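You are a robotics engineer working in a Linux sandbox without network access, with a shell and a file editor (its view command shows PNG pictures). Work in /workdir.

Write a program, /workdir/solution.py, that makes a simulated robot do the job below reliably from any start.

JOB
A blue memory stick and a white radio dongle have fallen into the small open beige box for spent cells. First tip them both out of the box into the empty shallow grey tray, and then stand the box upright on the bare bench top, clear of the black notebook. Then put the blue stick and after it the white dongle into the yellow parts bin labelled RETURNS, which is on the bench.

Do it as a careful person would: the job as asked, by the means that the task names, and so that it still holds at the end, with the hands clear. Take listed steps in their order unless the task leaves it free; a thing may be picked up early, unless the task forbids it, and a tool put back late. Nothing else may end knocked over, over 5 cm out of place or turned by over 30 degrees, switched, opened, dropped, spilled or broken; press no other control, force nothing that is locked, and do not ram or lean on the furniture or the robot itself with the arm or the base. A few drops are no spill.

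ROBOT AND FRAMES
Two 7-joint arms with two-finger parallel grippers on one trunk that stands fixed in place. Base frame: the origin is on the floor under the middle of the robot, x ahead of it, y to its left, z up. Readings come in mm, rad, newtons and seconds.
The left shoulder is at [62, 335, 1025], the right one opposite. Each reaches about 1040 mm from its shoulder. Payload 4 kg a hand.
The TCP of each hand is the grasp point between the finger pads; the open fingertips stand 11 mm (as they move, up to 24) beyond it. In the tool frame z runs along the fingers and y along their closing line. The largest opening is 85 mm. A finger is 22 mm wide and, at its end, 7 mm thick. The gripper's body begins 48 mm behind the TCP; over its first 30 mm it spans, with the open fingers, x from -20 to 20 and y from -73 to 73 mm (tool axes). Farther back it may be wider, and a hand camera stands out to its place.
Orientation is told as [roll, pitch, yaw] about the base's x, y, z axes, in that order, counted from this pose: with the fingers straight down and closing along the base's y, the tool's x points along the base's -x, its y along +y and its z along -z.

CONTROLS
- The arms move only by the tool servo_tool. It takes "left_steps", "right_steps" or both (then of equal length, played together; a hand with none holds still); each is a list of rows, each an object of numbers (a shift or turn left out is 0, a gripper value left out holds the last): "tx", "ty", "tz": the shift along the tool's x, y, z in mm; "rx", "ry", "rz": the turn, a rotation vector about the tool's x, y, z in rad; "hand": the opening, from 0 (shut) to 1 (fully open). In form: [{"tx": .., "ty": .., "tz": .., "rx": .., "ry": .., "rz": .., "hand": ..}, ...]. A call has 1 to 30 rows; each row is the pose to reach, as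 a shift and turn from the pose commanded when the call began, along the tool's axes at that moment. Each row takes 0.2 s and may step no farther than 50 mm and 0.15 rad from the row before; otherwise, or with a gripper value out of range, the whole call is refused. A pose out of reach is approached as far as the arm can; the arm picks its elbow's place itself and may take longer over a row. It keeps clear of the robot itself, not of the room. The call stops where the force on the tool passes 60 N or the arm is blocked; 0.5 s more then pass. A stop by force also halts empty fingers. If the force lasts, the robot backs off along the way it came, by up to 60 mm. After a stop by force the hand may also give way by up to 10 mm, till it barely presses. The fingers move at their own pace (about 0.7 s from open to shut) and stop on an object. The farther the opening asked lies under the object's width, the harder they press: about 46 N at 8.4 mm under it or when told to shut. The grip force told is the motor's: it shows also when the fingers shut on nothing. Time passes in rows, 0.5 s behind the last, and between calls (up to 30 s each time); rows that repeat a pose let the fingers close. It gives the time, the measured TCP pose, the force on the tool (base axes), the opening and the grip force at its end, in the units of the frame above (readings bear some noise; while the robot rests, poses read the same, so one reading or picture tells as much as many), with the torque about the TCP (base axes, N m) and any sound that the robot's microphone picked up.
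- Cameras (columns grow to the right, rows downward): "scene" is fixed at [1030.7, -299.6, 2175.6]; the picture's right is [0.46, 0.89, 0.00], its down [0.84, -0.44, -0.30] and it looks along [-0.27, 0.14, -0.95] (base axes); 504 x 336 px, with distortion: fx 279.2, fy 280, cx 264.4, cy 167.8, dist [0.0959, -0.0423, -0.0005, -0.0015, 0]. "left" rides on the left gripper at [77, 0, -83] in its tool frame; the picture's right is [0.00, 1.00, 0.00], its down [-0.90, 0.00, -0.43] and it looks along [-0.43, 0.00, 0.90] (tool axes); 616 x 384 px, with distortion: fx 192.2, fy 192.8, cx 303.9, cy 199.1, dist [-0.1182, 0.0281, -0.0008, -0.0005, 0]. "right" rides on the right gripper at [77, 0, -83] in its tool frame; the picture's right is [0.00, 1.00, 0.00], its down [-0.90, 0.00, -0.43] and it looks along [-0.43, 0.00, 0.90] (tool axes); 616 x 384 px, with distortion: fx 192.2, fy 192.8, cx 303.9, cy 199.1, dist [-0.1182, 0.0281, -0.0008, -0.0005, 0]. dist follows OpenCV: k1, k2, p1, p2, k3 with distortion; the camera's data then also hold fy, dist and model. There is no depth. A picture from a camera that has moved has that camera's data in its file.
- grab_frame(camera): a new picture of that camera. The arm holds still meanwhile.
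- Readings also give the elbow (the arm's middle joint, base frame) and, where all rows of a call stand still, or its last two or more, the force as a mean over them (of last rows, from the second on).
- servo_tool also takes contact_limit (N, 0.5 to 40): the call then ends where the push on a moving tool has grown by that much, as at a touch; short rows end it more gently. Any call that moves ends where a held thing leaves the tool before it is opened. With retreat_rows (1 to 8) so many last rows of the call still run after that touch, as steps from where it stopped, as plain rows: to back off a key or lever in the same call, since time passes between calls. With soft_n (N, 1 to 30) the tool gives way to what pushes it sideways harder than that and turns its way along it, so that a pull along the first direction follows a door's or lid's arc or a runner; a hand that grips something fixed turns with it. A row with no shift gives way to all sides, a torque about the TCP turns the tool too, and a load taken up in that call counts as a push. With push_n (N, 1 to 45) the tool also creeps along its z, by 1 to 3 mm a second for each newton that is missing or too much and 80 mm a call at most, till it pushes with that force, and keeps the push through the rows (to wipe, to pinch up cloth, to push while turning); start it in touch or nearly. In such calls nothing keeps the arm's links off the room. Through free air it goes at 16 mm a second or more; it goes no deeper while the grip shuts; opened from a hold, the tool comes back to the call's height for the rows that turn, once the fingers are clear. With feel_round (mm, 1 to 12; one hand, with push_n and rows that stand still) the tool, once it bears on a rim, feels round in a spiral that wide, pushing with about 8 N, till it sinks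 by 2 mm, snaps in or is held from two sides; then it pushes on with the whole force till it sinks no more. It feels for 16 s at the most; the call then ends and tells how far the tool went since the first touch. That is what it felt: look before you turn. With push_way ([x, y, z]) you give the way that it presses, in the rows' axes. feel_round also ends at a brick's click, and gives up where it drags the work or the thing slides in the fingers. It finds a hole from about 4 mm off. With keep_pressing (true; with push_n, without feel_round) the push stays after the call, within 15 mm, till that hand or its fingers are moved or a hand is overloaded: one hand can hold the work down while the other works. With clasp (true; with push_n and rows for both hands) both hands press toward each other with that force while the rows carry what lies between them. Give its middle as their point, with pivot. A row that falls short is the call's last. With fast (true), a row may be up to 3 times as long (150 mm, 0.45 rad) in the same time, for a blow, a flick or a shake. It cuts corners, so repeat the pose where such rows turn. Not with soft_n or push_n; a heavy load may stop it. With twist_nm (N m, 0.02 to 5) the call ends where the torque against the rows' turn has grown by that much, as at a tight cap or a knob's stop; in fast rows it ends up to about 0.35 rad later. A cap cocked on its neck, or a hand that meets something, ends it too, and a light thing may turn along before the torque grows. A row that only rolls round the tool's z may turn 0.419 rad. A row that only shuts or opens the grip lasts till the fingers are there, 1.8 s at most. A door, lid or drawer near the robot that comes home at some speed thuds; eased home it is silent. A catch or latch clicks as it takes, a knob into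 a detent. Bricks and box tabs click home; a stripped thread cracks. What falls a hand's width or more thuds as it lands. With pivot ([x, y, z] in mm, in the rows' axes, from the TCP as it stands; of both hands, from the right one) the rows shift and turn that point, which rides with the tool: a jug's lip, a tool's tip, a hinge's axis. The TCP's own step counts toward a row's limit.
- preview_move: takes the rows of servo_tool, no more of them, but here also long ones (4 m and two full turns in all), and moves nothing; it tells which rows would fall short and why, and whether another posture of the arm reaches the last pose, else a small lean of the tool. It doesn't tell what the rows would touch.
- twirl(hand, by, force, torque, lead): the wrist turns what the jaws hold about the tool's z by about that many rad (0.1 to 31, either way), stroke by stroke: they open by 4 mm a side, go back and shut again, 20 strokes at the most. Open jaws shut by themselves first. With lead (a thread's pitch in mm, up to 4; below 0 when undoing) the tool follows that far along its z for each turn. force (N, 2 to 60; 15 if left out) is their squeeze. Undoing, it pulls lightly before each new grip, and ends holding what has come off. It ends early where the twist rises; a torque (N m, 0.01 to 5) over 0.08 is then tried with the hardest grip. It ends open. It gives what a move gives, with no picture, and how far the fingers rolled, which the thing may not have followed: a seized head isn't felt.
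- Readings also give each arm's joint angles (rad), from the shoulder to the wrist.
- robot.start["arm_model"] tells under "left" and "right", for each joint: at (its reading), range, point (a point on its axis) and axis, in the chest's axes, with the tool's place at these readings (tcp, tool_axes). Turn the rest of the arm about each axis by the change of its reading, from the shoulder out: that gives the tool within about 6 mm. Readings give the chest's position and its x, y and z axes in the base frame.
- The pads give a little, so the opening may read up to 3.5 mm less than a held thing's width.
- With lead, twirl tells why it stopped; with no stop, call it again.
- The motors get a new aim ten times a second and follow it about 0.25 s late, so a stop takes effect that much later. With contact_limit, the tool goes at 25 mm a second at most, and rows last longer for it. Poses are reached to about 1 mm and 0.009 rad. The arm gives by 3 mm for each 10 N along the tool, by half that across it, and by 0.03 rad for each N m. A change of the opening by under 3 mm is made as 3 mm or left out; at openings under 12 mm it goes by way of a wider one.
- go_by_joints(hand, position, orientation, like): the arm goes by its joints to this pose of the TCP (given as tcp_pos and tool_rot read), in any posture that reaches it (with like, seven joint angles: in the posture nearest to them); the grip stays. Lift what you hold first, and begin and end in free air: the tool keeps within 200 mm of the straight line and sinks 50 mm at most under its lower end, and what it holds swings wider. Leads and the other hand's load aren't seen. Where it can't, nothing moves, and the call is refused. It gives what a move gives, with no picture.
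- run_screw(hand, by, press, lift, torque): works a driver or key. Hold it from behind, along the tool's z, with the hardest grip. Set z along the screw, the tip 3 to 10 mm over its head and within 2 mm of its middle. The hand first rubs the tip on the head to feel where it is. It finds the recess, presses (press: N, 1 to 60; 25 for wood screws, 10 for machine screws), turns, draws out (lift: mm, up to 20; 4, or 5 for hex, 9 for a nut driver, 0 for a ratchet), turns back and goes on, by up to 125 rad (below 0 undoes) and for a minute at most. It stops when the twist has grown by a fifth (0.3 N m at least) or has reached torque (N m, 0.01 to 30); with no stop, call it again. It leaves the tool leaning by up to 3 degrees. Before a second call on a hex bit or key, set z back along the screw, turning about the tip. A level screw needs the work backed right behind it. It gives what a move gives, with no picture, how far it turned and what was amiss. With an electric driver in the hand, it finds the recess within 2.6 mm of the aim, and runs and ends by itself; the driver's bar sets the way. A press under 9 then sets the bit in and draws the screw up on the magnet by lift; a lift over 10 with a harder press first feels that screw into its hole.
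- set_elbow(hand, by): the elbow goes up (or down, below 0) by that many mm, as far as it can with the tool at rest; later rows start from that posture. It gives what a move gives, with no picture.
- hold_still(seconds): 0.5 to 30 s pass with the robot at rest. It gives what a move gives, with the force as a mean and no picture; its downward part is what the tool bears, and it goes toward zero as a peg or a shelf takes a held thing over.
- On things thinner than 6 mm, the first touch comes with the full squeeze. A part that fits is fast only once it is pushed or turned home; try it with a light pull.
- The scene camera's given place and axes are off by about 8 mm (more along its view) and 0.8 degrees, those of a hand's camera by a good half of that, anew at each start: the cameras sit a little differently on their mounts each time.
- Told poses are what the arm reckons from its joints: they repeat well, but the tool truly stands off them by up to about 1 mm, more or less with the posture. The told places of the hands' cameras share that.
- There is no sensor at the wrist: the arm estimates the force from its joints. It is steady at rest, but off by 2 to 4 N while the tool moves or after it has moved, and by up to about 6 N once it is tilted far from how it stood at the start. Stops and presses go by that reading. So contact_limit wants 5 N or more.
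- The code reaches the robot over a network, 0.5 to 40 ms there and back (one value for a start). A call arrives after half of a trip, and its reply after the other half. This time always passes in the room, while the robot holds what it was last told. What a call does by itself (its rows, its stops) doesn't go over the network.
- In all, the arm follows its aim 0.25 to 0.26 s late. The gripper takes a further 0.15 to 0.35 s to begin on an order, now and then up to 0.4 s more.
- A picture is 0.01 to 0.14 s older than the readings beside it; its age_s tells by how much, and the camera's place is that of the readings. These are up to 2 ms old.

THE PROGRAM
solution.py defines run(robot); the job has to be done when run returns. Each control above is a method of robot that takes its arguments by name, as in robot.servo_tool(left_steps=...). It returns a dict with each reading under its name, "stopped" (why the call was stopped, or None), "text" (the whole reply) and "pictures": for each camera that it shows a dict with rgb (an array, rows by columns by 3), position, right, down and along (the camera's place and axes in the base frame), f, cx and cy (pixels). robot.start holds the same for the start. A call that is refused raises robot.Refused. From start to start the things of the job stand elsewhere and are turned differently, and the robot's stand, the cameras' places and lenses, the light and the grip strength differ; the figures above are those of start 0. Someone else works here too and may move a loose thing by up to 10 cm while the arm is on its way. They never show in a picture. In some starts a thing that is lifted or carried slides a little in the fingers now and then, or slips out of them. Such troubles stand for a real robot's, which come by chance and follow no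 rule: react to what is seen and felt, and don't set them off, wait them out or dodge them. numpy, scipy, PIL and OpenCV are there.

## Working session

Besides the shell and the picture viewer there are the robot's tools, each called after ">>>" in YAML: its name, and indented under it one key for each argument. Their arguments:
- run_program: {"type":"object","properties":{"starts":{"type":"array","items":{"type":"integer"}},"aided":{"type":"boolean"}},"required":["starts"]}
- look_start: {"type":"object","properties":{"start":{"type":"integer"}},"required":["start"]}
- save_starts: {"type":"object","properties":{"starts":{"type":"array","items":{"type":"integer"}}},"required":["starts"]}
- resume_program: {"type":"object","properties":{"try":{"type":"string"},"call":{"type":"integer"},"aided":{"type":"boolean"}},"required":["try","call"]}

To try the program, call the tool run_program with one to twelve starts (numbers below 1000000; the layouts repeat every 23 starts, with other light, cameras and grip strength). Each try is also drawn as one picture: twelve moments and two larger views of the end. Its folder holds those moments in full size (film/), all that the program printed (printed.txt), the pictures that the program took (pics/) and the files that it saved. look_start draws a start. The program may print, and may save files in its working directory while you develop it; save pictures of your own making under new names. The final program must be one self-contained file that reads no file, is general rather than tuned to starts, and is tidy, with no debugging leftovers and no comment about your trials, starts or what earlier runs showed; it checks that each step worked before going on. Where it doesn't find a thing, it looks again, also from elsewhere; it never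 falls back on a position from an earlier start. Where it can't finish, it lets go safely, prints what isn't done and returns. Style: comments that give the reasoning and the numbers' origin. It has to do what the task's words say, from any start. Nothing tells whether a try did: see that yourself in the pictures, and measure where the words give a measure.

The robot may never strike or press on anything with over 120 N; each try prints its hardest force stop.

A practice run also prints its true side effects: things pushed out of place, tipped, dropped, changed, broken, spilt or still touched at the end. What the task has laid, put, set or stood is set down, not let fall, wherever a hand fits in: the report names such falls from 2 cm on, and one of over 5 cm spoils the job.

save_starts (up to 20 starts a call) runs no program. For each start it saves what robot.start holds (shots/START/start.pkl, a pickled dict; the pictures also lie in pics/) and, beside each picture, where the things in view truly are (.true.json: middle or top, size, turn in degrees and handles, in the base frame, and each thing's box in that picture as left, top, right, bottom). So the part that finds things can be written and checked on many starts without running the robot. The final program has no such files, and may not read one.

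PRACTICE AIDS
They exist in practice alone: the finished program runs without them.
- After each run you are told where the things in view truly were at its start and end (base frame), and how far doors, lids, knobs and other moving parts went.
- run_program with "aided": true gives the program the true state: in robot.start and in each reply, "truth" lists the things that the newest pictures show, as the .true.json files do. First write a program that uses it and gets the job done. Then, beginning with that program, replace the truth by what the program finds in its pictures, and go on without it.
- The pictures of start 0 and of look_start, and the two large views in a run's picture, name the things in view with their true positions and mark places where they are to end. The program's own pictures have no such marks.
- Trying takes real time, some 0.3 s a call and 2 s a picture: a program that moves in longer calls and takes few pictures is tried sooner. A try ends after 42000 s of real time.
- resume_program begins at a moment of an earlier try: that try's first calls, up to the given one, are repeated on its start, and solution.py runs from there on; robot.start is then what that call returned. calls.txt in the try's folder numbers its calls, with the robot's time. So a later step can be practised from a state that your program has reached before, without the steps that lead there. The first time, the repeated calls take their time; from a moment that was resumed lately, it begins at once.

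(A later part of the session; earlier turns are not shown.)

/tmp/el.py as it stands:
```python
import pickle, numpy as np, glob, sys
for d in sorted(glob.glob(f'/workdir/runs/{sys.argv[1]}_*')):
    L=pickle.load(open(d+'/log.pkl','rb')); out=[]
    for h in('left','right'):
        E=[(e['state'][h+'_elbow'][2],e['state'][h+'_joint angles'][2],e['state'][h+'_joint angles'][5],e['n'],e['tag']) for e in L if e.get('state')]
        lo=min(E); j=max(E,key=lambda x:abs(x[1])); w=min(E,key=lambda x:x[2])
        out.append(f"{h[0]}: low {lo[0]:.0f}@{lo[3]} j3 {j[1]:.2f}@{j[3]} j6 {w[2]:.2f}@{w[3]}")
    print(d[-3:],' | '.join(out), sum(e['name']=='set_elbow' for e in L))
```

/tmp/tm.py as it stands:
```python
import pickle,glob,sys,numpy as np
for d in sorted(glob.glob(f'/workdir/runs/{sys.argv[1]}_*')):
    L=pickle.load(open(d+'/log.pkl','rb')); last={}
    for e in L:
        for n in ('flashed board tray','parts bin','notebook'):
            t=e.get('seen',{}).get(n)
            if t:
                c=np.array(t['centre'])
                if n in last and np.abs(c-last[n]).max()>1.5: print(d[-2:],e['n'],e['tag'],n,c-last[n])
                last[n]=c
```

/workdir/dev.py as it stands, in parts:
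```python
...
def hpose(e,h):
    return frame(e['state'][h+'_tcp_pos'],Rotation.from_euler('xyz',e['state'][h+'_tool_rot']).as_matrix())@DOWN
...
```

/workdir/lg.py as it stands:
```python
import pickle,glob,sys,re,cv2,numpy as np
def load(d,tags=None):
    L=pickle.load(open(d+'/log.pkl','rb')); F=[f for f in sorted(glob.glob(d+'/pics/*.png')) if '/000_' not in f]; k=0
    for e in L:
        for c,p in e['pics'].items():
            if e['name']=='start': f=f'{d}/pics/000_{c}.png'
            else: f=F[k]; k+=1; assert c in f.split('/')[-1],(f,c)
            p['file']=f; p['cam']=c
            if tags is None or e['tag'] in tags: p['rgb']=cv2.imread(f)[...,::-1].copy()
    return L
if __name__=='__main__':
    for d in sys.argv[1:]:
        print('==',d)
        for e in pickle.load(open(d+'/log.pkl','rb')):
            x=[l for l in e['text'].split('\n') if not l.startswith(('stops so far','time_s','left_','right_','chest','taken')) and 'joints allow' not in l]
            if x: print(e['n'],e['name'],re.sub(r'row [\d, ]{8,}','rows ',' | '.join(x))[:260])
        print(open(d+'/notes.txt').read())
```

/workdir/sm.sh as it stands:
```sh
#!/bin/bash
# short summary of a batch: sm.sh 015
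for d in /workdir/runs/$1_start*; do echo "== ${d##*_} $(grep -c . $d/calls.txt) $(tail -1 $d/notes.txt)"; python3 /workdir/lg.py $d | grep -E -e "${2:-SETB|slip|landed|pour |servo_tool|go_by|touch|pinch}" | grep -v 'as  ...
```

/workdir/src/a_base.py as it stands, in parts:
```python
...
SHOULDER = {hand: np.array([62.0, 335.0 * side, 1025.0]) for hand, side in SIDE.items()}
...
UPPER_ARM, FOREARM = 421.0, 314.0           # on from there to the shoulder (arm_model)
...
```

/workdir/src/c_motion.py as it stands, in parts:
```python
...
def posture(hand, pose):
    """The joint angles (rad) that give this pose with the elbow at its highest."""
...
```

>>> run_program:
  starts: [85,86,87,88,89,90,91,92,93,94,95,96]
  aided: true

```text
start 85: the program ran to its end; ended at 320 s after 183 calls; force stops 0; side effects: none; picture: runs/024_start85/film.png
truly, at the start (base frame, mm): spent cell box middle [480.0, 150.0, 953.0], turned 0.0 degrees; flashed board tray middle [501.0, -3.0, 917.0], turned 37.0 degrees; bench top top [630.0, -140.0, 910.0], turned -90.0 degrees; parts bin middle [448.0, -234.0, 972.0], turned 38.0 degrees; radio dongle middle [476.0, 150.0, 939.0], turned -90.0 degrees; notebook middle [490.0, 160.0, 916.0], turned -90.0 degrees; case lid middle [645.0, -200.0, 945.0], turned -90.0 degrees; pen middle [630.0, -20.0, 915.0], turned -78.0 degrees; field case middle [645.0, -200.0, 927.0], turned -90.0 degrees; battery lead middle [685.0, -44.0, 934.0]
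truly, at the end (base frame, mm): spent cell box middle [465.0, 346.0, 940.0], turned -90.0 degrees; flashed board tray middle [501.0, -3.0, 917.0], turned 37.0 degrees; bench top top [630.0, -140.0, 910.0], turned -90.0 degrees; memory stick middle [488.0, -252.0, 918.0], turned 104.0 degrees; parts bin middle [448.0, -234.0, 972.0], turned 38.0 degrees; radio dongle middle [453.0, -209.0, 918.0], turned 89.0 degrees; microfibre cloth middle [563.0, 608.0, 921.0], its own corners [[453.0, 701.0, 922.0], [468.0, 504.0, 921.0], [666.0, 518.0, 921.0], [651.0, 715.0, 921.0]], 100% lying open; soldering iron middle [670.0, -621.0, 949.0], turned -90.0 degrees; iron rest middle [670.0, -638.0, 937.0], turned -90.0 degrees; mug middle [750.0, 540.0, 967.0], turned 110.0 degrees; iron cord middle [732.0, -556.0, 917.0]; laptop enter key middle [533.0, 953.0, 948.0], slid to -0.0 (shut 0.0, open 2.0); laptop backspace key middle [570.0, 951.0, 948.0], slid to -0.0 (shut 0.0, open 2.0); radio board middle [682.0, 392.0, 918.0], turned -88.0 degrees
truly, parts that move: laptop enter key slides from 0 (shut) to 2 (open) mm: -0 at the start, -0 to -0 on the way, -0 at the end; laptop backspace key slides from 0 (shut) to 2 (open) mm: -0 at the start, -0 to -0 on the way, -0 at the end; laptop delete key slides from 0 (shut) to 2 (open) mm: -0 at the start, -0 to -0 on the way, -0 at the end; flash button slides from 0 (shut) to 2 (open) mm: -0 at the start, -0 to -0 on the way, -0 at the end; start button slides from 0 (shut) to 2 (open) mm: -0 at the start, -0 to -0 on the way, -0 at the end; analyser switch turns from -12 (shut) to 12 (open) degrees: -12 at the start, -12 to -12 on the way, -12 at the end; sweep button slides from 0 (shut) to 2 (open) mm: -0 at the start, -0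 to -0 on the way, -0 at the end; mode dial turns from -55 (shut) to 55 (open) degrees: -55 at the start, -55 to -55 on the way, -55 at the end
The job is done.

start 86: the program ran to its end; ended at 309 s after 182 calls; force stops 0; side effects: none; picture: runs/024_start86/film.png
truly, at the start (base frame, mm): spent cell box middle [480.0, 200.0, 953.0], turned 0.0 degrees; flashed board tray middle [424.0, -144.0, 917.0], turned -55.0 degrees; bench top top [630.0, -90.0, 910.0], turned -90.0 degrees; parts bin middle [482.0, -441.0, 972.0], turned 60.0 degrees; radio dongle middle [476.0, 200.0, 939.0], turned -90.0 degrees; notebook middle [490.0, 210.0, 916.0], turned -90.0 degrees; case lid middle [645.0, -150.0, 945.0], turned -90.0 degrees; field case middle [645.0, -150.0, 927.0], turned -90.0 degrees; pen middle [630.0, 30.0, 915.0], turned -78.0 degrees
truly, at the end (base frame, mm): spent cell box middle [448.0, 396.0, 940.0], turned -91.0 degrees; flashed board tray middle [424.0, -144.0, 917.0], turned -55.0 degrees; bench top top [630.0, -90.0, 910.0], turned -90.0 degrees; memory stick middle [549.0, -457.0, 918.0], turned -69.0 degrees; parts bin middle [482.0, -441.0, 972.0], turned 60.0 degrees; radio dongle middle [457.0, -450.0, 918.0], turned 11.0 degrees; microfibre cloth middle [563.0, 658.0, 921.0], its own corners [[453.0, 751.0, 922.0], [468.0, 554.0, 921.0], [666.0, 568.0, 921.0], [651.0, 765.0, 921.0]], 100% lying open; soldering iron middle [670.0, -571.0, 949.0], turned -90.0 degrees; iron rest middle [670.0, -588.0, 937.0], turned -90.0 degrees; mug middle [750.0, 590.0, 967.0], turned 110.0 degrees; radio board middle [682.0, 442.0, 918.0], turned -88.0 degrees; iron cord middle [732.0, -506.0, 917.0]; blank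 board tray middle [710.0, 405.0, 917.0], turned -90.0 degrees; radio board middle [682.0, 368.0, 918.0], turned -93.0 degrees; radio board middle [739.0, 442.0, 918.0], turned -89.0 degrees
truly, parts that move: flash button slides from 0 (shut) to 2 (open) mm: -0 at the start, -0 to -0 on the way, -0 at the end
The job is done.

start 87: the program ran to its end; ended at 296 s after 184 calls; force stops 0; side effects: none; picture: runs/024_start87/film.png
truly, at the start (base frame, mm): spent cell box middle [480.0, 250.0, 953.0], turned 0.0 degrees; flashed board tray middle [505.0, -68.0, 917.0], turned -46.0 degrees; bench top top [630.0, -40.0, 910.0], turned -90.0 degrees; parts bin middle [422.0, -313.0, 972.0], turned -98.0 degrees; radio dongle middle [476.0, 250.0, 939.0], turned -90.0 degrees; notebook middle [490.0, 260.0, 916.0], turned -90.0 degrees; case lid middle [645.0, -100.0, 945.0], turned -90.0 degrees; field case middle [645.0, -100.0, 927.0], turned -90.0 degrees; pen middle [630.0, 80.0, 915.0], turned -78.0 degrees
truly, at the end (base frame, mm): spent cell box middle [464.0, 443.0, 940.0], turned 90.0 degrees; flashed board tray middle [508.0, -65.0, 917.0], turned -46.0 degrees; bench top top [630.0, -40.0, 910.0], turned -90.0 degrees; parts bin middle [422.0, -313.0, 972.0], turned -98.0 degrees; radio dongle middle [361.0, -286.0, 918.0], turned 33.0 degrees; microfibre cloth middle [563.0, 708.0, 921.0], its own corners [[453.0, 801.0, 922.0], [468.0, 604.0, 921.0], [666.0, 618.0, 921.0], [651.0, 815.0, 921.0]], 100% lying open; soldering iron middle [670.0, -521.0, 949.0], turned -90.0 degrees; iron rest middle [670.0, -538.0, 937.0], turned -90.0 degrees; radio board middle [682.0, 492.0, 918.0], turned -88.0 degrees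; mug middle [750.0, 640.0, 967.0], turned 110.0 degrees; radio board middle [682.0, 418.0, 918.0], turned -93.0 degrees; blank board tray middle [710.0, 455.0, 917.0], turned -90.0 degrees; radio board middle [739.0, 492.0, 918.0], turned -89.0 degrees; iron cord middle [732.0, -456.0, 917.0]; notebook middle [490.0, 260.0, 916.0], turned -90.0 degrees; radio board middle [739.0, 418.0, 918.0], turned -91.0 degrees
truly, parts that move: start button slides from 0 (shut) to 2 (open) mm: -0 at the start, -0 to -0 on the way, -0 at the end; sweep button slides from 0 (shut) to 2 (open) mm: -0 at the start, -0 to -0 on the way, -0 at the end; analyser switch turns from -12 (shut) to 12 (open) degrees: -12 at the start, -12 to -12 on the way, -12 at the end; flash button slides from 0 (shut) to 2 (open) mm: -0 at the start, -0 to -0 on the way, -0 at the end
The job is done.

start 88: the program ran to its end; ended at 319 s after 184 calls; force stops 0; side effects: none; picture: runs/024_start88/film.png
truly, at the start (base frame, mm): spent cell box middle [530.0, 150.0, 953.0], turned 0.0 degrees; flashed board tray middle [491.0, -142.0, 917.0], turned -76.0 degrees; bench top top [680.0, -140.0, 910.0], turned -90.0 degrees; parts bin middle [474.0, -437.0, 972.0], turned 180.0 degrees; radio dongle middle [526.0, 150.0, 939.0], turned -90.0 degrees; notebook middle [540.0, 160.0, 916.0], turned -90.0 degrees
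truly, at the end (base frame, mm): spent cell box middle [498.0, 344.0, 940.0], turned -90.0 degrees; flashed board tray middle [491.0, -142.0, 917.0], turned -76.0 degrees; bench top top [680.0, -140.0, 910.0], turned -90.0 degrees; memory stick middle [493.0, -419.0, 918.0], turned -64.0 degrees; parts bin middle [474.0, -437.0, 972.0], turned 180.0 degrees; radio dongle middle [441.0, -440.0, 918.0], turned -155.0 degrees; microfibre cloth middle [613.0, 608.0, 921.0], its own corners [[503.0, 701.0, 922.0], [518.0, 504.0, 921.0], [716.0, 518.0, 921.0], [701.0, 715.0, 921.0]], 100% lying open; soldering iron middle [720.0, -621.0, 949.0], turned -90.0 degrees; iron rest middle [720.0, -638.0, 937.0], turned -90.0 degrees; iron cord middle [782.0, -556.0, 917.0]; mug middle [800.0, 540.0, 967.0], turned 110.0 degrees
truly, parts that move: laptop enter key slides from 0 (shut) to 2 (open) mm: -0 at the start, -0 to -0 on the way, -0 at the end; laptop backspace key slides from 0 (shut) to 2 (open) mm: -0 at the start, -0 to -0 on the way, -0 at the end; laptop delete key slides from 0 (shut) to 2 (open) mm: -0 at the start, -0 to -0 on the way, -0 at the end; flash button slides from 0 (shut) to 2 (open) mm: -0 at the start, -0 to -0 on the way, -0 at the end; start button slides from 0 (shut) to 2 (open) mm: -0 at the start, -0 to -0 on the way, -0 at the end; sweep button slides from 0 (shut) to 2 (open) mm: -0 at the start, -0 to -0 on the way, -0 at the end
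The job is done.

start 89: the program ran to its end; ended at 471 s after 272 calls; force stops 0; side effects: none; picture: runs/024_start89/film.png
truly, at the start (base frame, mm): spent cell box middle [530.0, 150.0, 953.0], turned 0.0 degrees; flashed board tray middle [411.0, -16.0, 917.0], turned -92.0 degrees; bench top top [680.0, -140.0, 910.0], turned -90.0 degrees; parts bin middle [477.0, -352.0, 972.0], turned -104.0 degrees; radio dongle middle [526.0, 150.0, 939.0], turned -90.0 degrees; notebook middle [540.0, 160.0, 916.0], turned -90.0 degrees; case lid middle [695.0, -200.0, 945.0], turned -90.0 degrees
truly, at the end (base frame, mm): spent cell box middle [498.0, 348.0, 940.0], turned -90.0 degrees; flashed board tray middle [411.0, -16.0, 917.0], turned -92.0 degrees; bench top top [680.0, -140.0, 910.0], turned -90.0 degrees; memory stick middle [504.0, -343.0, 918.0], turned 26.0 degrees; parts bin middle [477.0, -352.0, 972.0], turned -104.0 degrees; radio dongle middle [433.0, -372.0, 918.0], turned -168.0 degrees; microfibre cloth middle [613.0, 608.0, 921.0], its own corners [[503.0, 701.0, 922.0], [518.0, 504.0, 921.0], [716.0, 518.0, 921.0], [701.0, 715.0, 921.0]], 100% lying open; soldering iron middle [720.0, -621.0, 949.0], turned -90.0 degrees; iron rest middle [720.0, -638.0, 937.0], turned -90.0 degrees; iron cord middle [782.0, -556.0, 917.0]; mug middle [800.0, 540.0, 967.0], turned 110.0 degrees
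truly, parts that move: laptop enter key slides from 0 (shut) to 2 (open) mm: -0 at the start, -0 to -0 on the way, -0 at the end; laptop backspace key slides from 0 (shut) to 2 (open) mm: -0 at the start, -0 to -0 on the way, -0 at the end; laptop delete key slides from 0 (shut) to 2 (open) mm: -0 at the start, -0 to -0 on the way, -0 at the end; flash button slides from 0 (shut) to 2 (open) mm: -0 at the start, -0 to -0 on the way, -0 at the end; top bench drawer slides from 0 (shut) to 380 (open) mm: 0 at the start, 0 to 0 on the way, 0 at the end; sweep button slides from 0 (shut) to 2 (open) mm: -0 at the start, -0 to -0 on the way, -0 at the end
Setback: the stick slipped out of the fingers.
Setback: the dongle slipped out of the fingers.
Setback: the dongle slipped out of the fingers.
The job is done.

start 90: the program ran to its end; ended at 354 s after 210 calls; force stops 0; side effects: none; picture: runs/024_start90/film.png
truly, at the start (base frame, mm): spent cell box middle [530.0, 250.0, 953.0], turned 0.0 degrees; flashed board tray middle [554.0, 29.0, 917.0], turned -75.0 degrees; bench top top [680.0, -40.0, 910.0], turned -90.0 degrees; parts bin middle [447.0, -179.0, 972.0], turned 174.0 degrees; radio dongle middle [526.0, 250.0, 939.0], turned -90.0 degrees; notebook middle [540.0, 260.0, 916.0], turned -90.0 degrees; case lid middle [695.0, -100.0, 945.0], turned -90.0 degrees
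truly, at the end (base frame, mm): spent cell box middle [497.0, 484.0, 940.0], turned -75.0 degrees; flashed board tray middle [554.0, 29.0, 917.0], turned -75.0 degrees; bench top top [680.0, -40.0, 910.0], turned -90.0 degrees; memory stick middle [427.0, -195.0, 918.0], turned 44.0 degrees; parts bin middle [447.0, -179.0, 972.0], turned 174.0 degrees; radio dongle middle [435.0, -114.0, 918.0], turned 44.0 degrees; microfibre cloth middle [613.0, 708.0, 921.0], its own corners [[503.0, 801.0, 922.0], [518.0, 604.0, 921.0], [716.0, 618.0, 921.0], [701.0, 815.0, 921.0]], 100% lying open; soldering iron middle [720.0, -521.0, 949.0], turned -90.0 degrees; iron rest middle [720.0, -538.0, 937.0], turned -90.0 degrees; radio board middle [732.0, 492.0, 918.0], turned -88.0 degrees; mug middle [800.0, 640.0, 967.0], turned 110.0 degrees; radio board middle [732.0, 418.0, 918.0], turned -93.0 degrees
truly, parts that move: flash button slides from 0 (shut) to 2 (open) mm: -0 at the start, -0 to -0 on the way, -0 at the end; start button slides from 0 (shut) to 2 (open) mm: -0 at the start, -0 to -0 on the way, -0 at the end; sweep button slides from 0 (shut) to 2 (open) mm: -0 at the start, -0 to -0 on the way, -0 at the end; analyser switch turns from -12 (shut) to 12 (open) degrees: -12 at the start, -12 to -12 on the way, -12 at the end
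Setback: the box slipped out of the fingers.
The job is done.

start 91: the program ran to its end; ended at 329 s after 183 calls; force stops 0; side effects: none; picture: runs/024_start91/film.png
truly, at the start (base frame, mm): spent cell box middle [530.0, 200.0, 953.0], turned 0.0 degrees; flashed board tray middle [489.0, -35.0, 917.0], turned -153.0 degrees; bench top top [680.0, -90.0, 910.0], turned -90.0 degrees; parts bin middle [470.0, -283.0, 972.0], turned -15.0 degrees; radio dongle middle [526.0, 200.0, 939.0], turned -90.0 degrees; notebook middle [540.0, 210.0, 916.0], turned -90.0 degrees; case lid middle [695.0, -150.0, 945.0], turned -90.0 degrees
truly, at the end (base frame, mm): spent cell box middle [501.0, 396.0, 940.0], turned -90.0 degrees; flashed board tray middle [488.0, -35.0, 917.0], turned -153.0 degrees; bench top top [680.0, -90.0, 910.0], turned -90.0 degrees; memory stick middle [434.0, -339.0, 918.0], turned 115.0 degrees; parts bin middle [470.0, -283.0, 972.0], turned -15.0 degrees; radio dongle middle [500.0, -246.0, 918.0], turned -65.0 degrees; microfibre cloth middle [613.0, 658.0, 921.0], its own corners [[503.0, 751.0, 922.0], [518.0, 554.0, 921.0], [716.0, 568.0, 921.0], [701.0, 765.0, 921.0]], 100% lying open; soldering iron middle [720.0, -571.0, 949.0], turned -90.0 degrees; iron rest middle [720.0, -588.0, 937.0], turned -90.0 degrees; mug middle [800.0, 590.0, 967.0], turned 110.0 degrees; radio board middle [732.0, 442.0, 918.0], turned -88.0 degrees
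truly, parts that move: flash button slides from 0 (shut) to 2 (open) mm: -0 at the start, -0 to -0 on the way, -0 at the end; start button slides from 0 (shut) to 2 (open) mm: -0 at the start, -0 to -0 on the way, -0 at the end; sweep button slides from 0 (shut) to 2 (open) mm: -0 at the start, -0 to -0 on the way, -0 at the end; top bench drawer slides from 0 (shut) to 380 (open) mm: 0 at the start, 0 to 0 on the way, 0 at the end; analyser switch turns from -12 (shut) to 12 (open) degrees: -12 at the start, -12 to -12 on the way, -12 at the end
The job is done.

start 92: the program ran to its end; ended at 301 s after 180 calls; force stops 0; side effects: none; picture: runs/024_start92/film.png
truly, at the start (base frame, mm): spent cell box middle [580.0, 200.0, 953.0], turned 0.0 degrees; flashed board tray middle [615.0, 14.0, 917.0], turned -58.0 degrees; bench top top [730.0, -90.0, 910.0], turned -90.0 degrees; parts bin middle [545.0, -317.0, 972.0], turned -179.0 degrees; radio dongle middle [576.0, 200.0, 939.0], turned -90.0 degrees; notebook middle [590.0, 210.0, 916.0], turned -90.0 degrees
truly, at the end (base frame, mm): spent cell box middle [547.0, 414.0, 940.0], turned 45.0 degrees; flashed board tray middle [615.0, 14.0, 917.0], turned -58.0 degrees; bench top top [730.0, -90.0, 910.0], turned -90.0 degrees; memory stick middle [525.0, -313.0, 918.0], turned 51.0 degrees; parts bin middle [545.0, -317.0, 972.0], turned -179.0 degrees; radio dongle middle [574.0, -279.0, 918.0], turned -114.0 degrees; microfibre cloth middle [663.0, 658.0, 921.0], its own corners [[553.0, 751.0, 922.0], [568.0, 554.0, 921.0], [766.0, 568.0, 921.0], [751.0, 765.0, 921.0]], 100% lying open; soldering iron middle [770.0, -571.0, 949.0], turned -90.0 degrees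; iron rest middle [770.0, -588.0, 937.0], turned -90.0 degrees
truly, parts that move: flash button slides from 0 (shut) to 2 (open) mm: -0 at the start, -0 to -0 on the way, -0 at the end; start button slides from 0 (shut) to 2 (open) mm: -0 at the start, -0 to -0 on the way, -0 at the end; analyser switch turns from -12 (shut) to 12 (open) degrees: -12 at the start, -12 to -12 on the way, -12 at the end; sweep button slides from 0 (shut) to 2 (open) mm: -0 at the start, -0 to -0 on the way, -0 at the end
The job is done.

start 93: the program ran to its end; ended at 424 s after 244 calls; force stops 0; side effects: none; picture: runs/024_start93/film.png
truly, at the start (base frame, mm): spent cell box middle [580.0, 250.0, 953.0], turned 0.0 degrees; flashed board tray middle [519.0, 90.0, 917.0], turned -13.0 degrees; bench top top [730.0, -40.0, 910.0], turned -90.0 degrees; parts bin middle [493.0, -298.0, 972.0], turned -170.0 degrees; radio dongle middle [576.0, 250.0, 939.0], turned -90.0 degrees; notebook middle [590.0, 260.0, 916.0], turned -90.0 degrees
truly, at the end (base frame, mm): spent cell box middle [548.0, 447.0, 940.0], turned -91.0 degrees; flashed board tray middle [519.0, 90.0, 917.0], turned -13.0 degrees; bench top top [730.0, -40.0, 910.0], turned -90.0 degrees; memory stick middle [457.0, -321.0, 918.0], turned 166.0 degrees; parts bin middle [493.0, -298.0, 972.0], turned -170.0 degrees; radio dongle middle [515.0, -255.0, 918.0], turned -105.0 degrees; microfibre cloth middle [663.0, 708.0, 921.0], its own corners [[553.0, 801.0, 922.0], [568.0, 604.0, 921.0], [766.0, 618.0, 921.0], [751.0, 815.0, 921.0]], 100% lying open; soldering iron middle [770.0, -521.0, 949.0], turned -90.0 degrees; iron rest middle [770.0, -538.0, 937.0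], turned -90.0 degrees
truly, parts that move: flash button slides from 0 (shut) to 2 (open) mm: -0 at the start, -0 to -0 on the way, -0 at the end; start button slides from 0 (shut) to 2 (open) mm: -0 at the start, -0 to -0 on the way, -0 at the end; sweep button slides from 0 (shut) to 2 (open) mm: -0 at the start, -0 to -0 on the way, -0 at the end; analyser switch turns from -12 (shut) to 12 (open) degrees: -12 at the start, -12 to -12 on the way, -12 at the end; jig lid turns from 0 (shut) to 100 (open) degrees: -0 at the start, -0 to -0 on the way, -0 at the end
Setback: the box slipped out of the fingers.
Setback: the dongle slipped out of the fingers.
The job is done.

start 94: the program ran to its end; ended at 412 s after 224 calls; force stops 0; side effects: none; picture: runs/024_start94/film.png
truly, at the start (base frame, mm): spent cell box middle [530.0, 150.0, 953.0], turned 0.0 degrees; flashed board tray middle [560.0, -24.0, 917.0], turned 140.0 degrees; bench top top [680.0, -140.0, 910.0], turned -90.0 degrees; memory stick middle [528.0, 150.0, 931.0], turned -90.0 degrees; parts bin middle [553.0, -261.0, 972.0], turned 3.0 degrees; radio dongle middle [526.0, 150.0, 939.0], turned -90.0 degrees; notebook middle [540.0, 160.0, 916.0], turned -90.0 degrees
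truly, at the end (base frame, mm): spent cell box middle [515.0, 347.0, 940.0], turned -90.0 degrees; flashed board tray middle [566.0, -19.0, 917.0], turned 140.0 degrees; bench top top [680.0, -140.0, 910.0], turned -90.0 degrees; memory stick middle [513.0, -270.0, 918.0], turned 22.0 degrees; parts bin middle [553.0, -261.0, 972.0], turned 3.0 degrees; radio dongle middle [582.0, -310.0, 918.0], turned 53.0 degrees; microfibre cloth middle [613.0, 608.0, 921.0], its own corners [[503.0, 701.0, 922.0], [518.0, 504.0, 921.0], [716.0, 518.0, 921.0], [701.0, 715.0, 921.0]], 100% lying open; soldering iron middle [720.0, -621.0, 949.0], turned -90.0 degrees; iron rest middle [720.0, -638.0, 937.0], turned -90.0 degrees; iron cord middle [782.0, -556.0, 917.0]; mug middle [800.0, 540.0, 967.0], turned 110.0 degrees
truly, parts that move: laptop enter key slides from 0 (shut) to 2 (open) mm: -0 at the start, -0 to -0 on the way, -0 at the end; laptop backspace key slides from 0 (shut) to 2 (open) mm: -0 at the start, -0 to -0 on the way, -0 at the end; laptop delete key slides from 0 (shut) to 2 (open) mm: -0 at the start, -0 to -0 on the way, -0 at the end; flash button slides from 0 (shut) to 2 (open) mm: -0 at the start, -0 to -0 on the way, -0 at the end; start button slides from 0 (shut) to 2 (open) mm: -0 at the start, -0 to -0 on the way, -0 at the end; sweep button slides from 0 (shut) to 2 (open) mm: -0 at the start, -0 to -0 on the way, -0 at the end; analyser switch turns from -12 (shut) to 12 (open) degrees: -12 at the start, -12 to -12 on the way, -12 at the end; top bench drawer slides from 0 (shut) to 380 (open) mm: 0 at the start, 0 to 0 on the way, 0 at the end
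Setback: the box slipped out of the fingers.
The job is done.

start 95: the program ran to its end; ended at 331 s after 183 calls; force stops 0; side effects: none; picture: runs/024_start95/film.png
truly, at the start (base frame, mm): spent cell box middle [480.0, 200.0, 953.0], turned 0.0 degrees; flashed board tray middle [398.0, 31.0, 917.0], turned 20.0 degrees; bench top top [630.0, -90.0, 910.0], turned -90.0 degrees; parts bin middle [428.0, -172.0, 972.0], turned 60.0 degrees; radio dongle middle [476.0, 200.0, 939.0], turned -90.0 degrees; notebook middle [490.0, 210.0, 916.0], turned -90.0 degrees; case lid middle [645.0, -150.0, 945.0], turned -90.0 degrees; field case middle [645.0, -150.0, 927.0], turned -90.0 degrees; pen middle [630.0, 30.0, 915.0], turned -78.0 degrees; battery lead middle [685.0, 6.0, 934.0]
truly, at the end (base frame, mm): spent cell box middle [448.0, 416.0, 940.0], turned 45.0 degrees; flashed board tray middle [398.0, 31.0, 917.0], turned 20.0 degrees; bench top top [630.0, -90.0, 910.0], turned -90.0 degrees; memory stick middle [469.0, -170.0, 918.0], turned 10.0 degrees; parts bin middle [428.0, -172.0, 972.0], turned 60.0 degrees; radio dongle middle [409.0, -200.0, 918.0], turned 35.0 degrees; microfibre cloth middle [563.0, 658.0, 921.0], its own corners [[453.0, 751.0, 922.0], [468.0, 554.0, 921.0], [666.0, 568.0, 921.0], [651.0, 765.0, 921.0]], 100% lying open; soldering iron middle [670.0, -571.0, 949.0], turned -90.0 degrees; iron rest middle [670.0, -588.0, 937.0], turned -90.0 degrees; mug middle [750.0, 590.0, 967.0], turned 110.0 degrees; radio board middle [682.0, 442.0, 918.0], turned -88.0 degrees; iron cord middle [732.0, -506.0, 917.0]; blank board tray middle [710.0, 405.0, 917.0], turned -90.0 degrees; radio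 board middle [682.0, 368.0, 918.0], turned -93.0 degrees; radio board middle [739.0, 442.0, 918.0], turned -89.0 degrees
truly, parts that move: flash button slides from 0 (shut) to 2 (open) mm: -0 at the start, -0 to -0 on the way, -0 at the end; start button slides from 0 (shut) to 2 (open) mm: -0 at the start, -0 to -0 on the way, -0 at the end
The job is done.

start 96: the program ran to its end; ended at 319 s after 180 calls; force stops 0; side effects: none; picture: runs/024_start96/film.png
truly, at the start (base frame, mm): spent cell box middle [530.0, 250.0, 953.0], turned 0.0 degrees; flashed board tray middle [530.0, 83.0, 917.0], turned -98.0 degrees; bench top top [680.0, -40.0, 910.0], turned -90.0 degrees; parts bin middle [489.0, -125.0, 972.0], turned -113.0 degrees; radio dongle middle [526.0, 250.0, 939.0], turned -90.0 degrees; notebook middle [540.0, 260.0, 916.0], turned -90.0 degrees; case lid middle [695.0, -100.0, 945.0], turned -90.0 degrees; field case middle [695.0, -100.0, 927.0], turned -90.0 degrees
truly, at the end (base frame, mm): spent cell box middle [516.0, 448.0, 940.0], turned -75.0 degrees; flashed board tray middle [530.0, 84.0, 917.0], turned -98.0 degrees; bench top top [680.0, -40.0, 910.0], turned -90.0 degrees; memory stick middle [499.0, -109.0, 918.0], turned -63.0 degrees; parts bin middle [489.0, -125.0, 972.0], turned -113.0 degrees; radio dongle middle [524.0, -161.0, 918.0], turned 17.0 degrees; microfibre cloth middle [613.0, 708.0, 921.0], its own corners [[503.0, 801.0, 922.0], [518.0, 604.0, 921.0], [716.0, 618.0, 921.0], [701.0, 815.0, 921.0]], 100% lying open; soldering iron middle [720.0, -521.0, 949.0], turned -90.0 degrees; iron rest middle [720.0, -538.0, 937.0], turned -90.0 degrees; radio board middle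 [732.0, 492.0, 918.0], turned -88.0 degrees; mug middle [800.0, 640.0, 967.0], turned 110.0 degrees; radio board middle [732.0, 418.0, 918.0], turned -93.0 degrees
truly, parts that move: flash button slides from 0 (shut) to 2 (open) mm: -0 at the start, -0 to -0 on the way, -0 at the end; start button slides from 0 (shut) to 2 (open) mm: -0 at the start, -0 to -0 on the way, -0 at the end; sweep button slides from 0 (shut) to 2 (open) mm: -0 at the start, -0 to -0 on the way, -0 at the end; analyser switch turns from -12 (shut) to 12 (open) degrees: -12 at the start, -12 to -12 on the way, -12 at the end
The job is done.
```

```bash
cd /workdir && ./sm.sh 024 "SETB|slip|landed|servo_tool|set_el|touch|press" | cut -c1-140; python3 /tmp/el.py 024; python3 /tmp/tm.py 024; python3 lg.py runs/024_start87 | tail -22 | cut -c1-130
```

```text
== start85 183 cpu 48
[88] landed stick [16.22, -34.8, 5.24] -25.31
[88] landed dongle [3.36, 7.59, 4.94] -12.02
== start86 182 cpu 46
[88] landed stick [3.72, -3.16, 15.48] -39.98
[88] landed dongle [3.42, -6.5, 7.63] 9.29
== start87 184 cpu 46
[92] landed stick [-11.42, -13.95, 5.8] -5.15
[92] landed dongle [-11.16, 14.38, 5.82] 5.66
== start88 184 cpu 47
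[88] landed stick [25.17, -9.94, 7.24] -16.06
[88] landed dongle [9.38, 22.24, 6.75] -6.22
== start89 272 cpu 90
134 servo_tool heard: thud | stopped in row 2 (right hand): the held thing left the tool; the commanded pose is now the measured one
180 servo_tool heard: thud | stopped in row 19 (right hand): the held thing left the tool; the commanded pose is now the measured one
219 servo_tool stopped in row 5 (right hand): the held thing left the tool; the commanded pose is now the measured one
220 servo_tool right hand out of reach, approached as far as the arm can: row 6 (row 6: joint 6 at its end (1 is at the shoulder); short by 
[85] landed stick [26.61, -19.83, 9.07] -43.14
[85] landed dongle [-3.37, 13.87, 8.25] 4.88
[134] slip stick [497.1, -325.75, 1046.41] 14.05 14.4
[134] SETBACK the stick slipped out of the fingers
[180] slip dongle [427.76, -219.75, 1062.42] 7.59 15.6
[180] SETBACK the dongle slipped out of the fingers
[219] slip dongle [424.64, -240.13, 948.02] 0.1 15.2
[219] SETBACK the dongle slipped out of the fingers
== start90 210 cpu 50
48 servo_tool stopped in row 1 (left hand): the held thing left the tool; the commanded pose is now the measured one
[47] slip box [529.38, 249.61, 922.22] 0.37 70.5
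[47] SETBACK the box slipped out of the fingers
[116] landed stick [-1.23, 7.81, 8.25] -9.52
[116] landed dongle [33.85, -12.2, 8.29] -30.14
== start91 183 cpu 48
[84] landed stick [35.18, 7.66, 8.99] 16.83
[84] landed dongle [-11.45, -11.44, 8.69] -22.17
== start92 180 cpu 49
[87] landed stick [4.31, 1.48, 17.23] -19.72
[87] landed dongle [11.61, 3.33, 9.33] -9.41
== start93 244 cpu 67
98 servo_tool stopped in row 9 (left hand): the held thing left the tool; the commanded pose is now the measured one
191 servo_tool heard: thud | stopped in row 18 (right hand): the held thing left the tool; the commanded pose is now the measured one
[90] landed stick [8.44, 0.19, 9.56] -13.26
[90] landed dongle [-11.31, -17.12, 8.74] -21.2
[98] slip box [546.05, 448.54, 949.96] 0.19 61.2
[98] SETBACK the box slipped out of the fingers
[191] slip dongle [524.7, -115.85, 1061.14] 11.39 34.3
[191] SETBACK the dongle slipped out of the fingers
== start94 224 cpu 58
51 servo_tool stopped in row 2 (left hand): the held thing left the tool; the commanded pose is now the measured one
[51] slip box [539.84, 63.57, 970.54] 23.35 60.8
[51] SETBACK the box slipped out of the fingers
[111] landed stick [13.87, -9.05, 10.01] -22.58
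[111] landed dongle [14.22, 10.53, 6.96] -4.4
[151] press -2.66 [1.3, 2.1, 1.5]
== start95 183 cpu 46
[81] landed stick [34.58, -15.31, 8.29] -28.42
[81] landed dongle [6.95, 16.16, 7.65] 10.77
== start96 180 cpu 47
[87] landed stick [-0.55, 8.75, 7.49] 3.36
[87] landed dongle [38.15, -7.23, 7.22] -37.62
t85 l: low 1287@52 j3 -0.69@65 j6 0.54@48 | r: low 1272@122 j3 -0.62@118 j6 0.67@173 1
t86 l: low 1282@52 j3 -0.58@54 j6 0.52@45 | r: low 1377@26 j3 -0.50@17 j6 0.85@137 0
t87 l: low 1289@56 j3 -0.86@66 j6 0.19@66 | r: low 1344@157 j3 -0.52@17 j6 1.06@140 1
t88 l: low 1225@68 j3 0.74@96 j6 0.52@45 | r: low 1376@121 j3 0.60@176 j6 0.80@138 3
t89 l: low 1236@66 j3 0.70@93 j6 0.51@45 | r: low 1360@217 j3 0.69@220 j6 1.00@262 2
t90 l: low 1266@96 j3 1.03@0 j6 0.16@65 | r: low 1244@183 j3 -0.58@202 j6 1.13@165 2
t91 l: low 1251@65 j3 0.68@65 j6 0.43@48 | r: low 1300@118 j3 -0.85@163 j6 0.73@173 2
t92 l: low 1282@54 j3 -0.69@64 j6 0.34@49 | r: low 1250@155 j3 -0.50@17 j6 0.84@170 1
t93 l: low 1278@70 j3 0.76@70 j6 0.24@51 | r: low 1249@176 j3 -0.53@165 j6 0.75@234 1
t94 l: low 1286@77 j3 -0.83@88 j6 0.51@45 | r: low 1252@165 j3 0.81@175 j6 0.87@215 2
t95 l: low 1398@13 j3 -0.49@4 j6 1.37@103 | r: low 1280@95 j3 -1.06@126 j6 0.60@94 1
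t96 l: low 1250@69 j3 -0.76@53 j6 0.24@40 | r: low 1247@120 j3 -0.52@116 j6 0.75@135 1
87 168 items flashed board tray [3. 3. 0.]
94 152 items flashed board tray [6. 6. 0.]
94 208 items flashed board tray [2. 1. 0.]
[139] down -0.76
[147] stick strength 0.41
[147] dongle strength 0.04
[147] see stick [0.59, -0.36, 11.59] slope/roll [-17.0, 140.0] [914.0, 922.0]
[147] SEE dongle none [497.0, -85.0, 918.0]
[152] see bin [-0.61, -0.12, -0.7] 0.55
[162] see tray [-0.28, 0.22, 0.29] -0.18
[162] stick strength 0.0
[162] dongle strength 0.69
[162] SEE stick none [444.0, -283.0, 918.0]
[162] see dongle [0.01, 0.33, -0.59] slope/roll [0.0, -0.0] [914.0, 923.0]
[165] pinch dongle 0 11.74 3.65 28.01 19.01
[168] closed 15.51 18.8 17.5
[171] place 11.34 [-61.1, 15.0, 37.87, 0.11, 0.23, -0.87]
[172] binfit 12594.0 0.78 0.1
[174] down -2.27
[182] stick strength 0.4
[182] dongle strength 0.61
[182] see stick [-0.39, -0.99, 8.16] slope/roll [17.0, -38.0] [914.0, 922.0]
[182] see dongle [2.05, -0.63, 5.38] slope/roll [13.0, 18.0] [914.0, 923.0]
cpu 46
```

View /workdir/runs/024_start87/film.png

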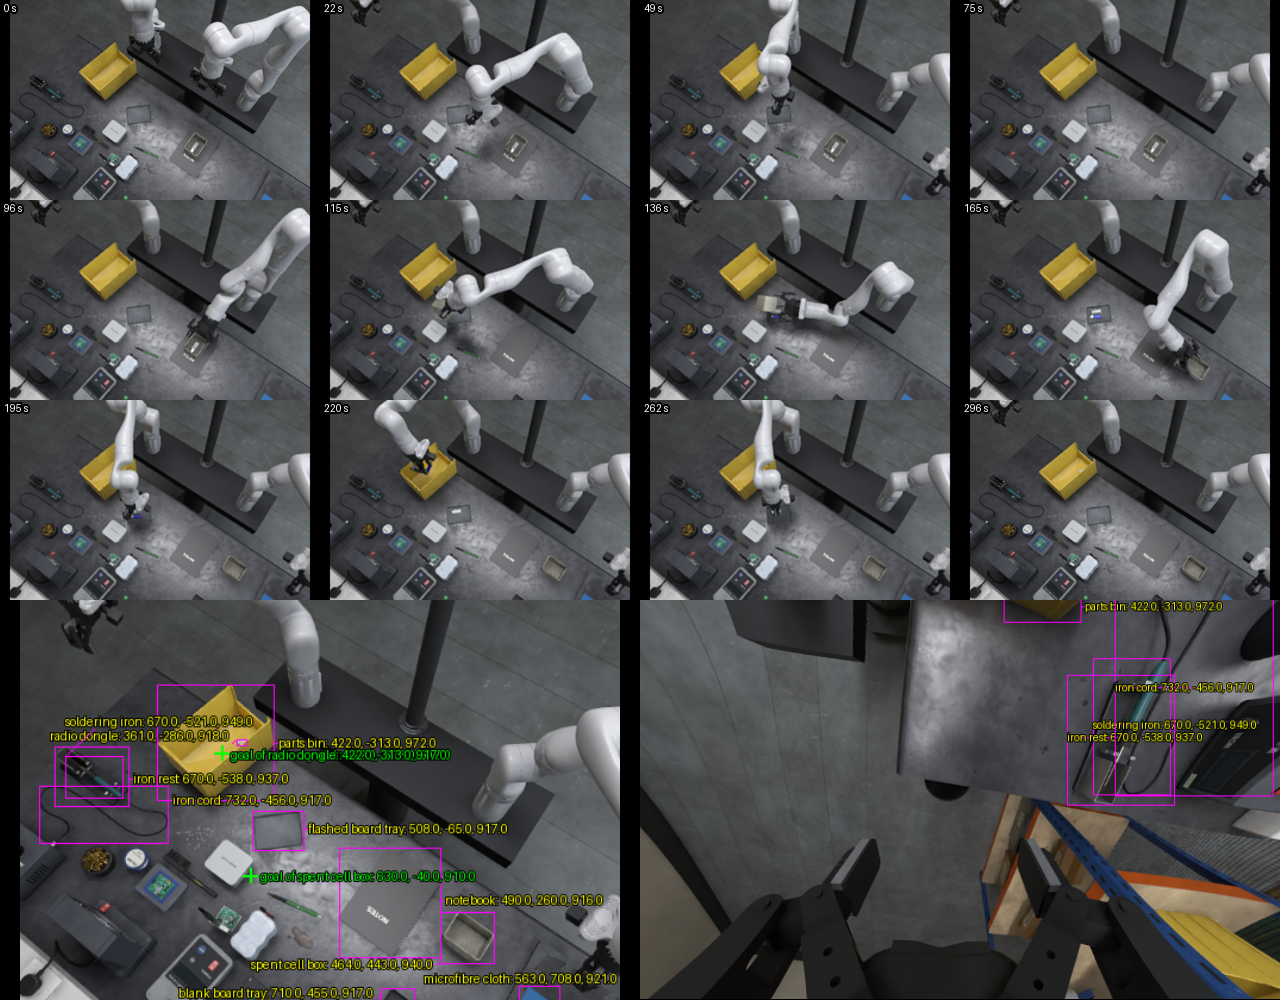

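```bash
cd /workdir && python3 - <<'E'
import pickle, numpy as np
from dev import *
for d,a,b in (('runs/024_start87',56,72),('runs/024_start90',60,68),('runs/024_start90',84,98)):
    L=pickle.load(open(d+'/log.pkl','rb')); print(d)
    for e in L:
        if a<=e['n']<=b and e.get('state') and e['name']!='grab_frame':
            h='left'; p=posture(h,hpose(e,h)); sag=SHOULDER[h][2]+UPPER_ARM*np.cos(p[1])-e['state'][h+'_elbow'][2]
            print(e['n'],e['name'][:8],e['tag'],round(sag),np.array(e['state']['left_joint angles']),p)
E
```

```text
runs/024_start87
56 servo_to tray 4 [ 0.52  0.9  -0.36  0.51  0.28  1.76  2.44] [ 0.61  0.88  0.    0.51 -0.    1.75  2.53]
60 servo_to held 2 [ 0.42  0.58 -0.26  1.03 -0.15  1.24  0.93] [ 0.56  0.57  0.    1.04 -0.31  1.27  1.01]
61 servo_to held 1 [ 0.42  0.51 -0.17  1.38 -0.48  0.88  0.35] [ 0.54  0.51  0.    1.38 -0.59  0.91  0.41]
63 servo_to held 5 [ 0.25  0.49 -0.36  1.65 -0.72  0.55  0.69] [ 0.51  0.46  0.    1.66 -0.96  0.66  0.85]
64 servo_to held 12 [ 0.11  0.53 -0.53  1.75 -0.87  0.39  0.94] [ 0.49  0.47  0.    1.77 -1.24  0.59  1.18]
66 servo_to held 35 [-0.13  0.64 -0.86  1.86 -1.04  0.19  1.25] [ 0.46  0.47  0.    1.88 -1.55  0.61  1.55]
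67 set_elbo held 4 [ 0.21  0.49 -0.33  1.87 -1.46  0.48  1.53] [ 0.46  0.47  0.    1.88 -1.55  0.62  1.55]
68 servo_to held 6 [ 0.17  0.51 -0.36  1.98 -1.85  0.53  1.99] [ 0.44  0.48  0.    1.99 -1.87  0.68  1.91]
69 servo_to held 5 [ 0.18  0.54 -0.3   2.07 -2.08  0.69  2.29] [ 0.42  0.52  0.    2.08 -2.06  0.82  2.19]
71 servo_to held 5 [ 0.16  0.8  -0.24  2.24 -2.3   1.27  2.84] [ 0.36  0.78  0.    2.25 -2.32  1.4   2.72]
runs/024_start90
60 go_by_jo box 2 [-0.7   0.37 -0.03  1.03  0.01  1.74  2.42] [-0.67  0.36  0.    1.05 -0.    1.74  2.42]
61 servo_to box 2 [-0.7   0.37 -0.03  1.03  0.01  1.74  2.42] [-0.67  0.36  0.    1.05 -0.    1.74  2.42]
62 go_by_jo box 1 [ 0.41 -0.3   0.03  2.12  0.55  0.54  2.44] [ 0.41 -0.29  0.    2.12  0.57  0.55  2.4 ]
64 servo_to box 0 [ 0.26 -0.23 -0.08  2.29  0.75  0.3   2.21] [ 0.4  -0.23  0.    2.3   0.86  0.35  2.08]
65 servo_to box 1 [-0.09 -0.17 -0.38  2.36  0.99  0.16  1.95] [ 0.4  -0.17  0.    2.38  1.24  0.28  1.68]
66 servo_to box 1 [-0.37 -0.1  -0.67  2.43  1.93  0.16  1.  ] [ 0.41 -0.09  0.    2.45  1.75  0.29  1.14]
67 servo_to box 1 [-0.34 -0.1  -0.64  2.44  2.    0.18  0.92] [ 0.41 -0.09  0.    2.46  1.81  0.29  1.08]
runs/024_start90
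85 servo_to held 17 [ 0.14  0.83 -0.6   0.79  0.15  1.48  1.51] [ 0.35  0.76  0.    0.81 -0.3   1.49  1.71]
86 servo_to held 15 [ 0.04  0.77 -0.52  1.02 -0.22  1.24  0.68] [ 0.28  0.71  0.    1.03 -0.6   1.32  0.87]
87 servo_to held 14 [ 0.    0.76 -0.5   1.13 -0.41  1.14  0.34] [ 0.25  0.7   0.    1.15 -0.77  1.25  0.53]
89 servo_to held 30 [-0.21  0.79 -0.69  1.45 -0.58  0.79  0.74] [ 0.18  0.67  0.    1.47 -1.09  1.06  1.05]
90 set_elbo held 5 [ 0.02  0.69 -0.26  1.46 -0.94  0.96  0.97] [ 0.18  0.67  0.    1.47 -1.09  1.06  1.05]
91 servo_to held 5 [ 0.02  0.69 -0.26  1.46 -0.94  0.95  0.98] [ 0.18  0.67  0.    1.47 -1.1   1.05  1.06]
93 servo_to held 13 [-0.16  0.73 -0.42  1.65 -1.19  0.86  1.43] [ 0.11  0.67  0.    1.67 -1.4   1.08  1.5 ]
94 servo_to held 16 [-0.22  0.75 -0.48  1.71 -1.28  0.85  1.6 ] [ 0.09  0.69  0.    1.73 -1.5   1.12  1.66]
96 servo_to held 37 [-0.39  0.97 -0.61  1.85 -1.52  0.99  2.24] [ 0.01  0.85  0.    1.87 -1.74  1.42  2.22]
98 set_elbo held 2 [-0.08  0.86 -0.11  1.86 -1.69  1.35  2.22] [ 0.01  0.85  0.    1.87 -1.74  1.42  2.22]
```

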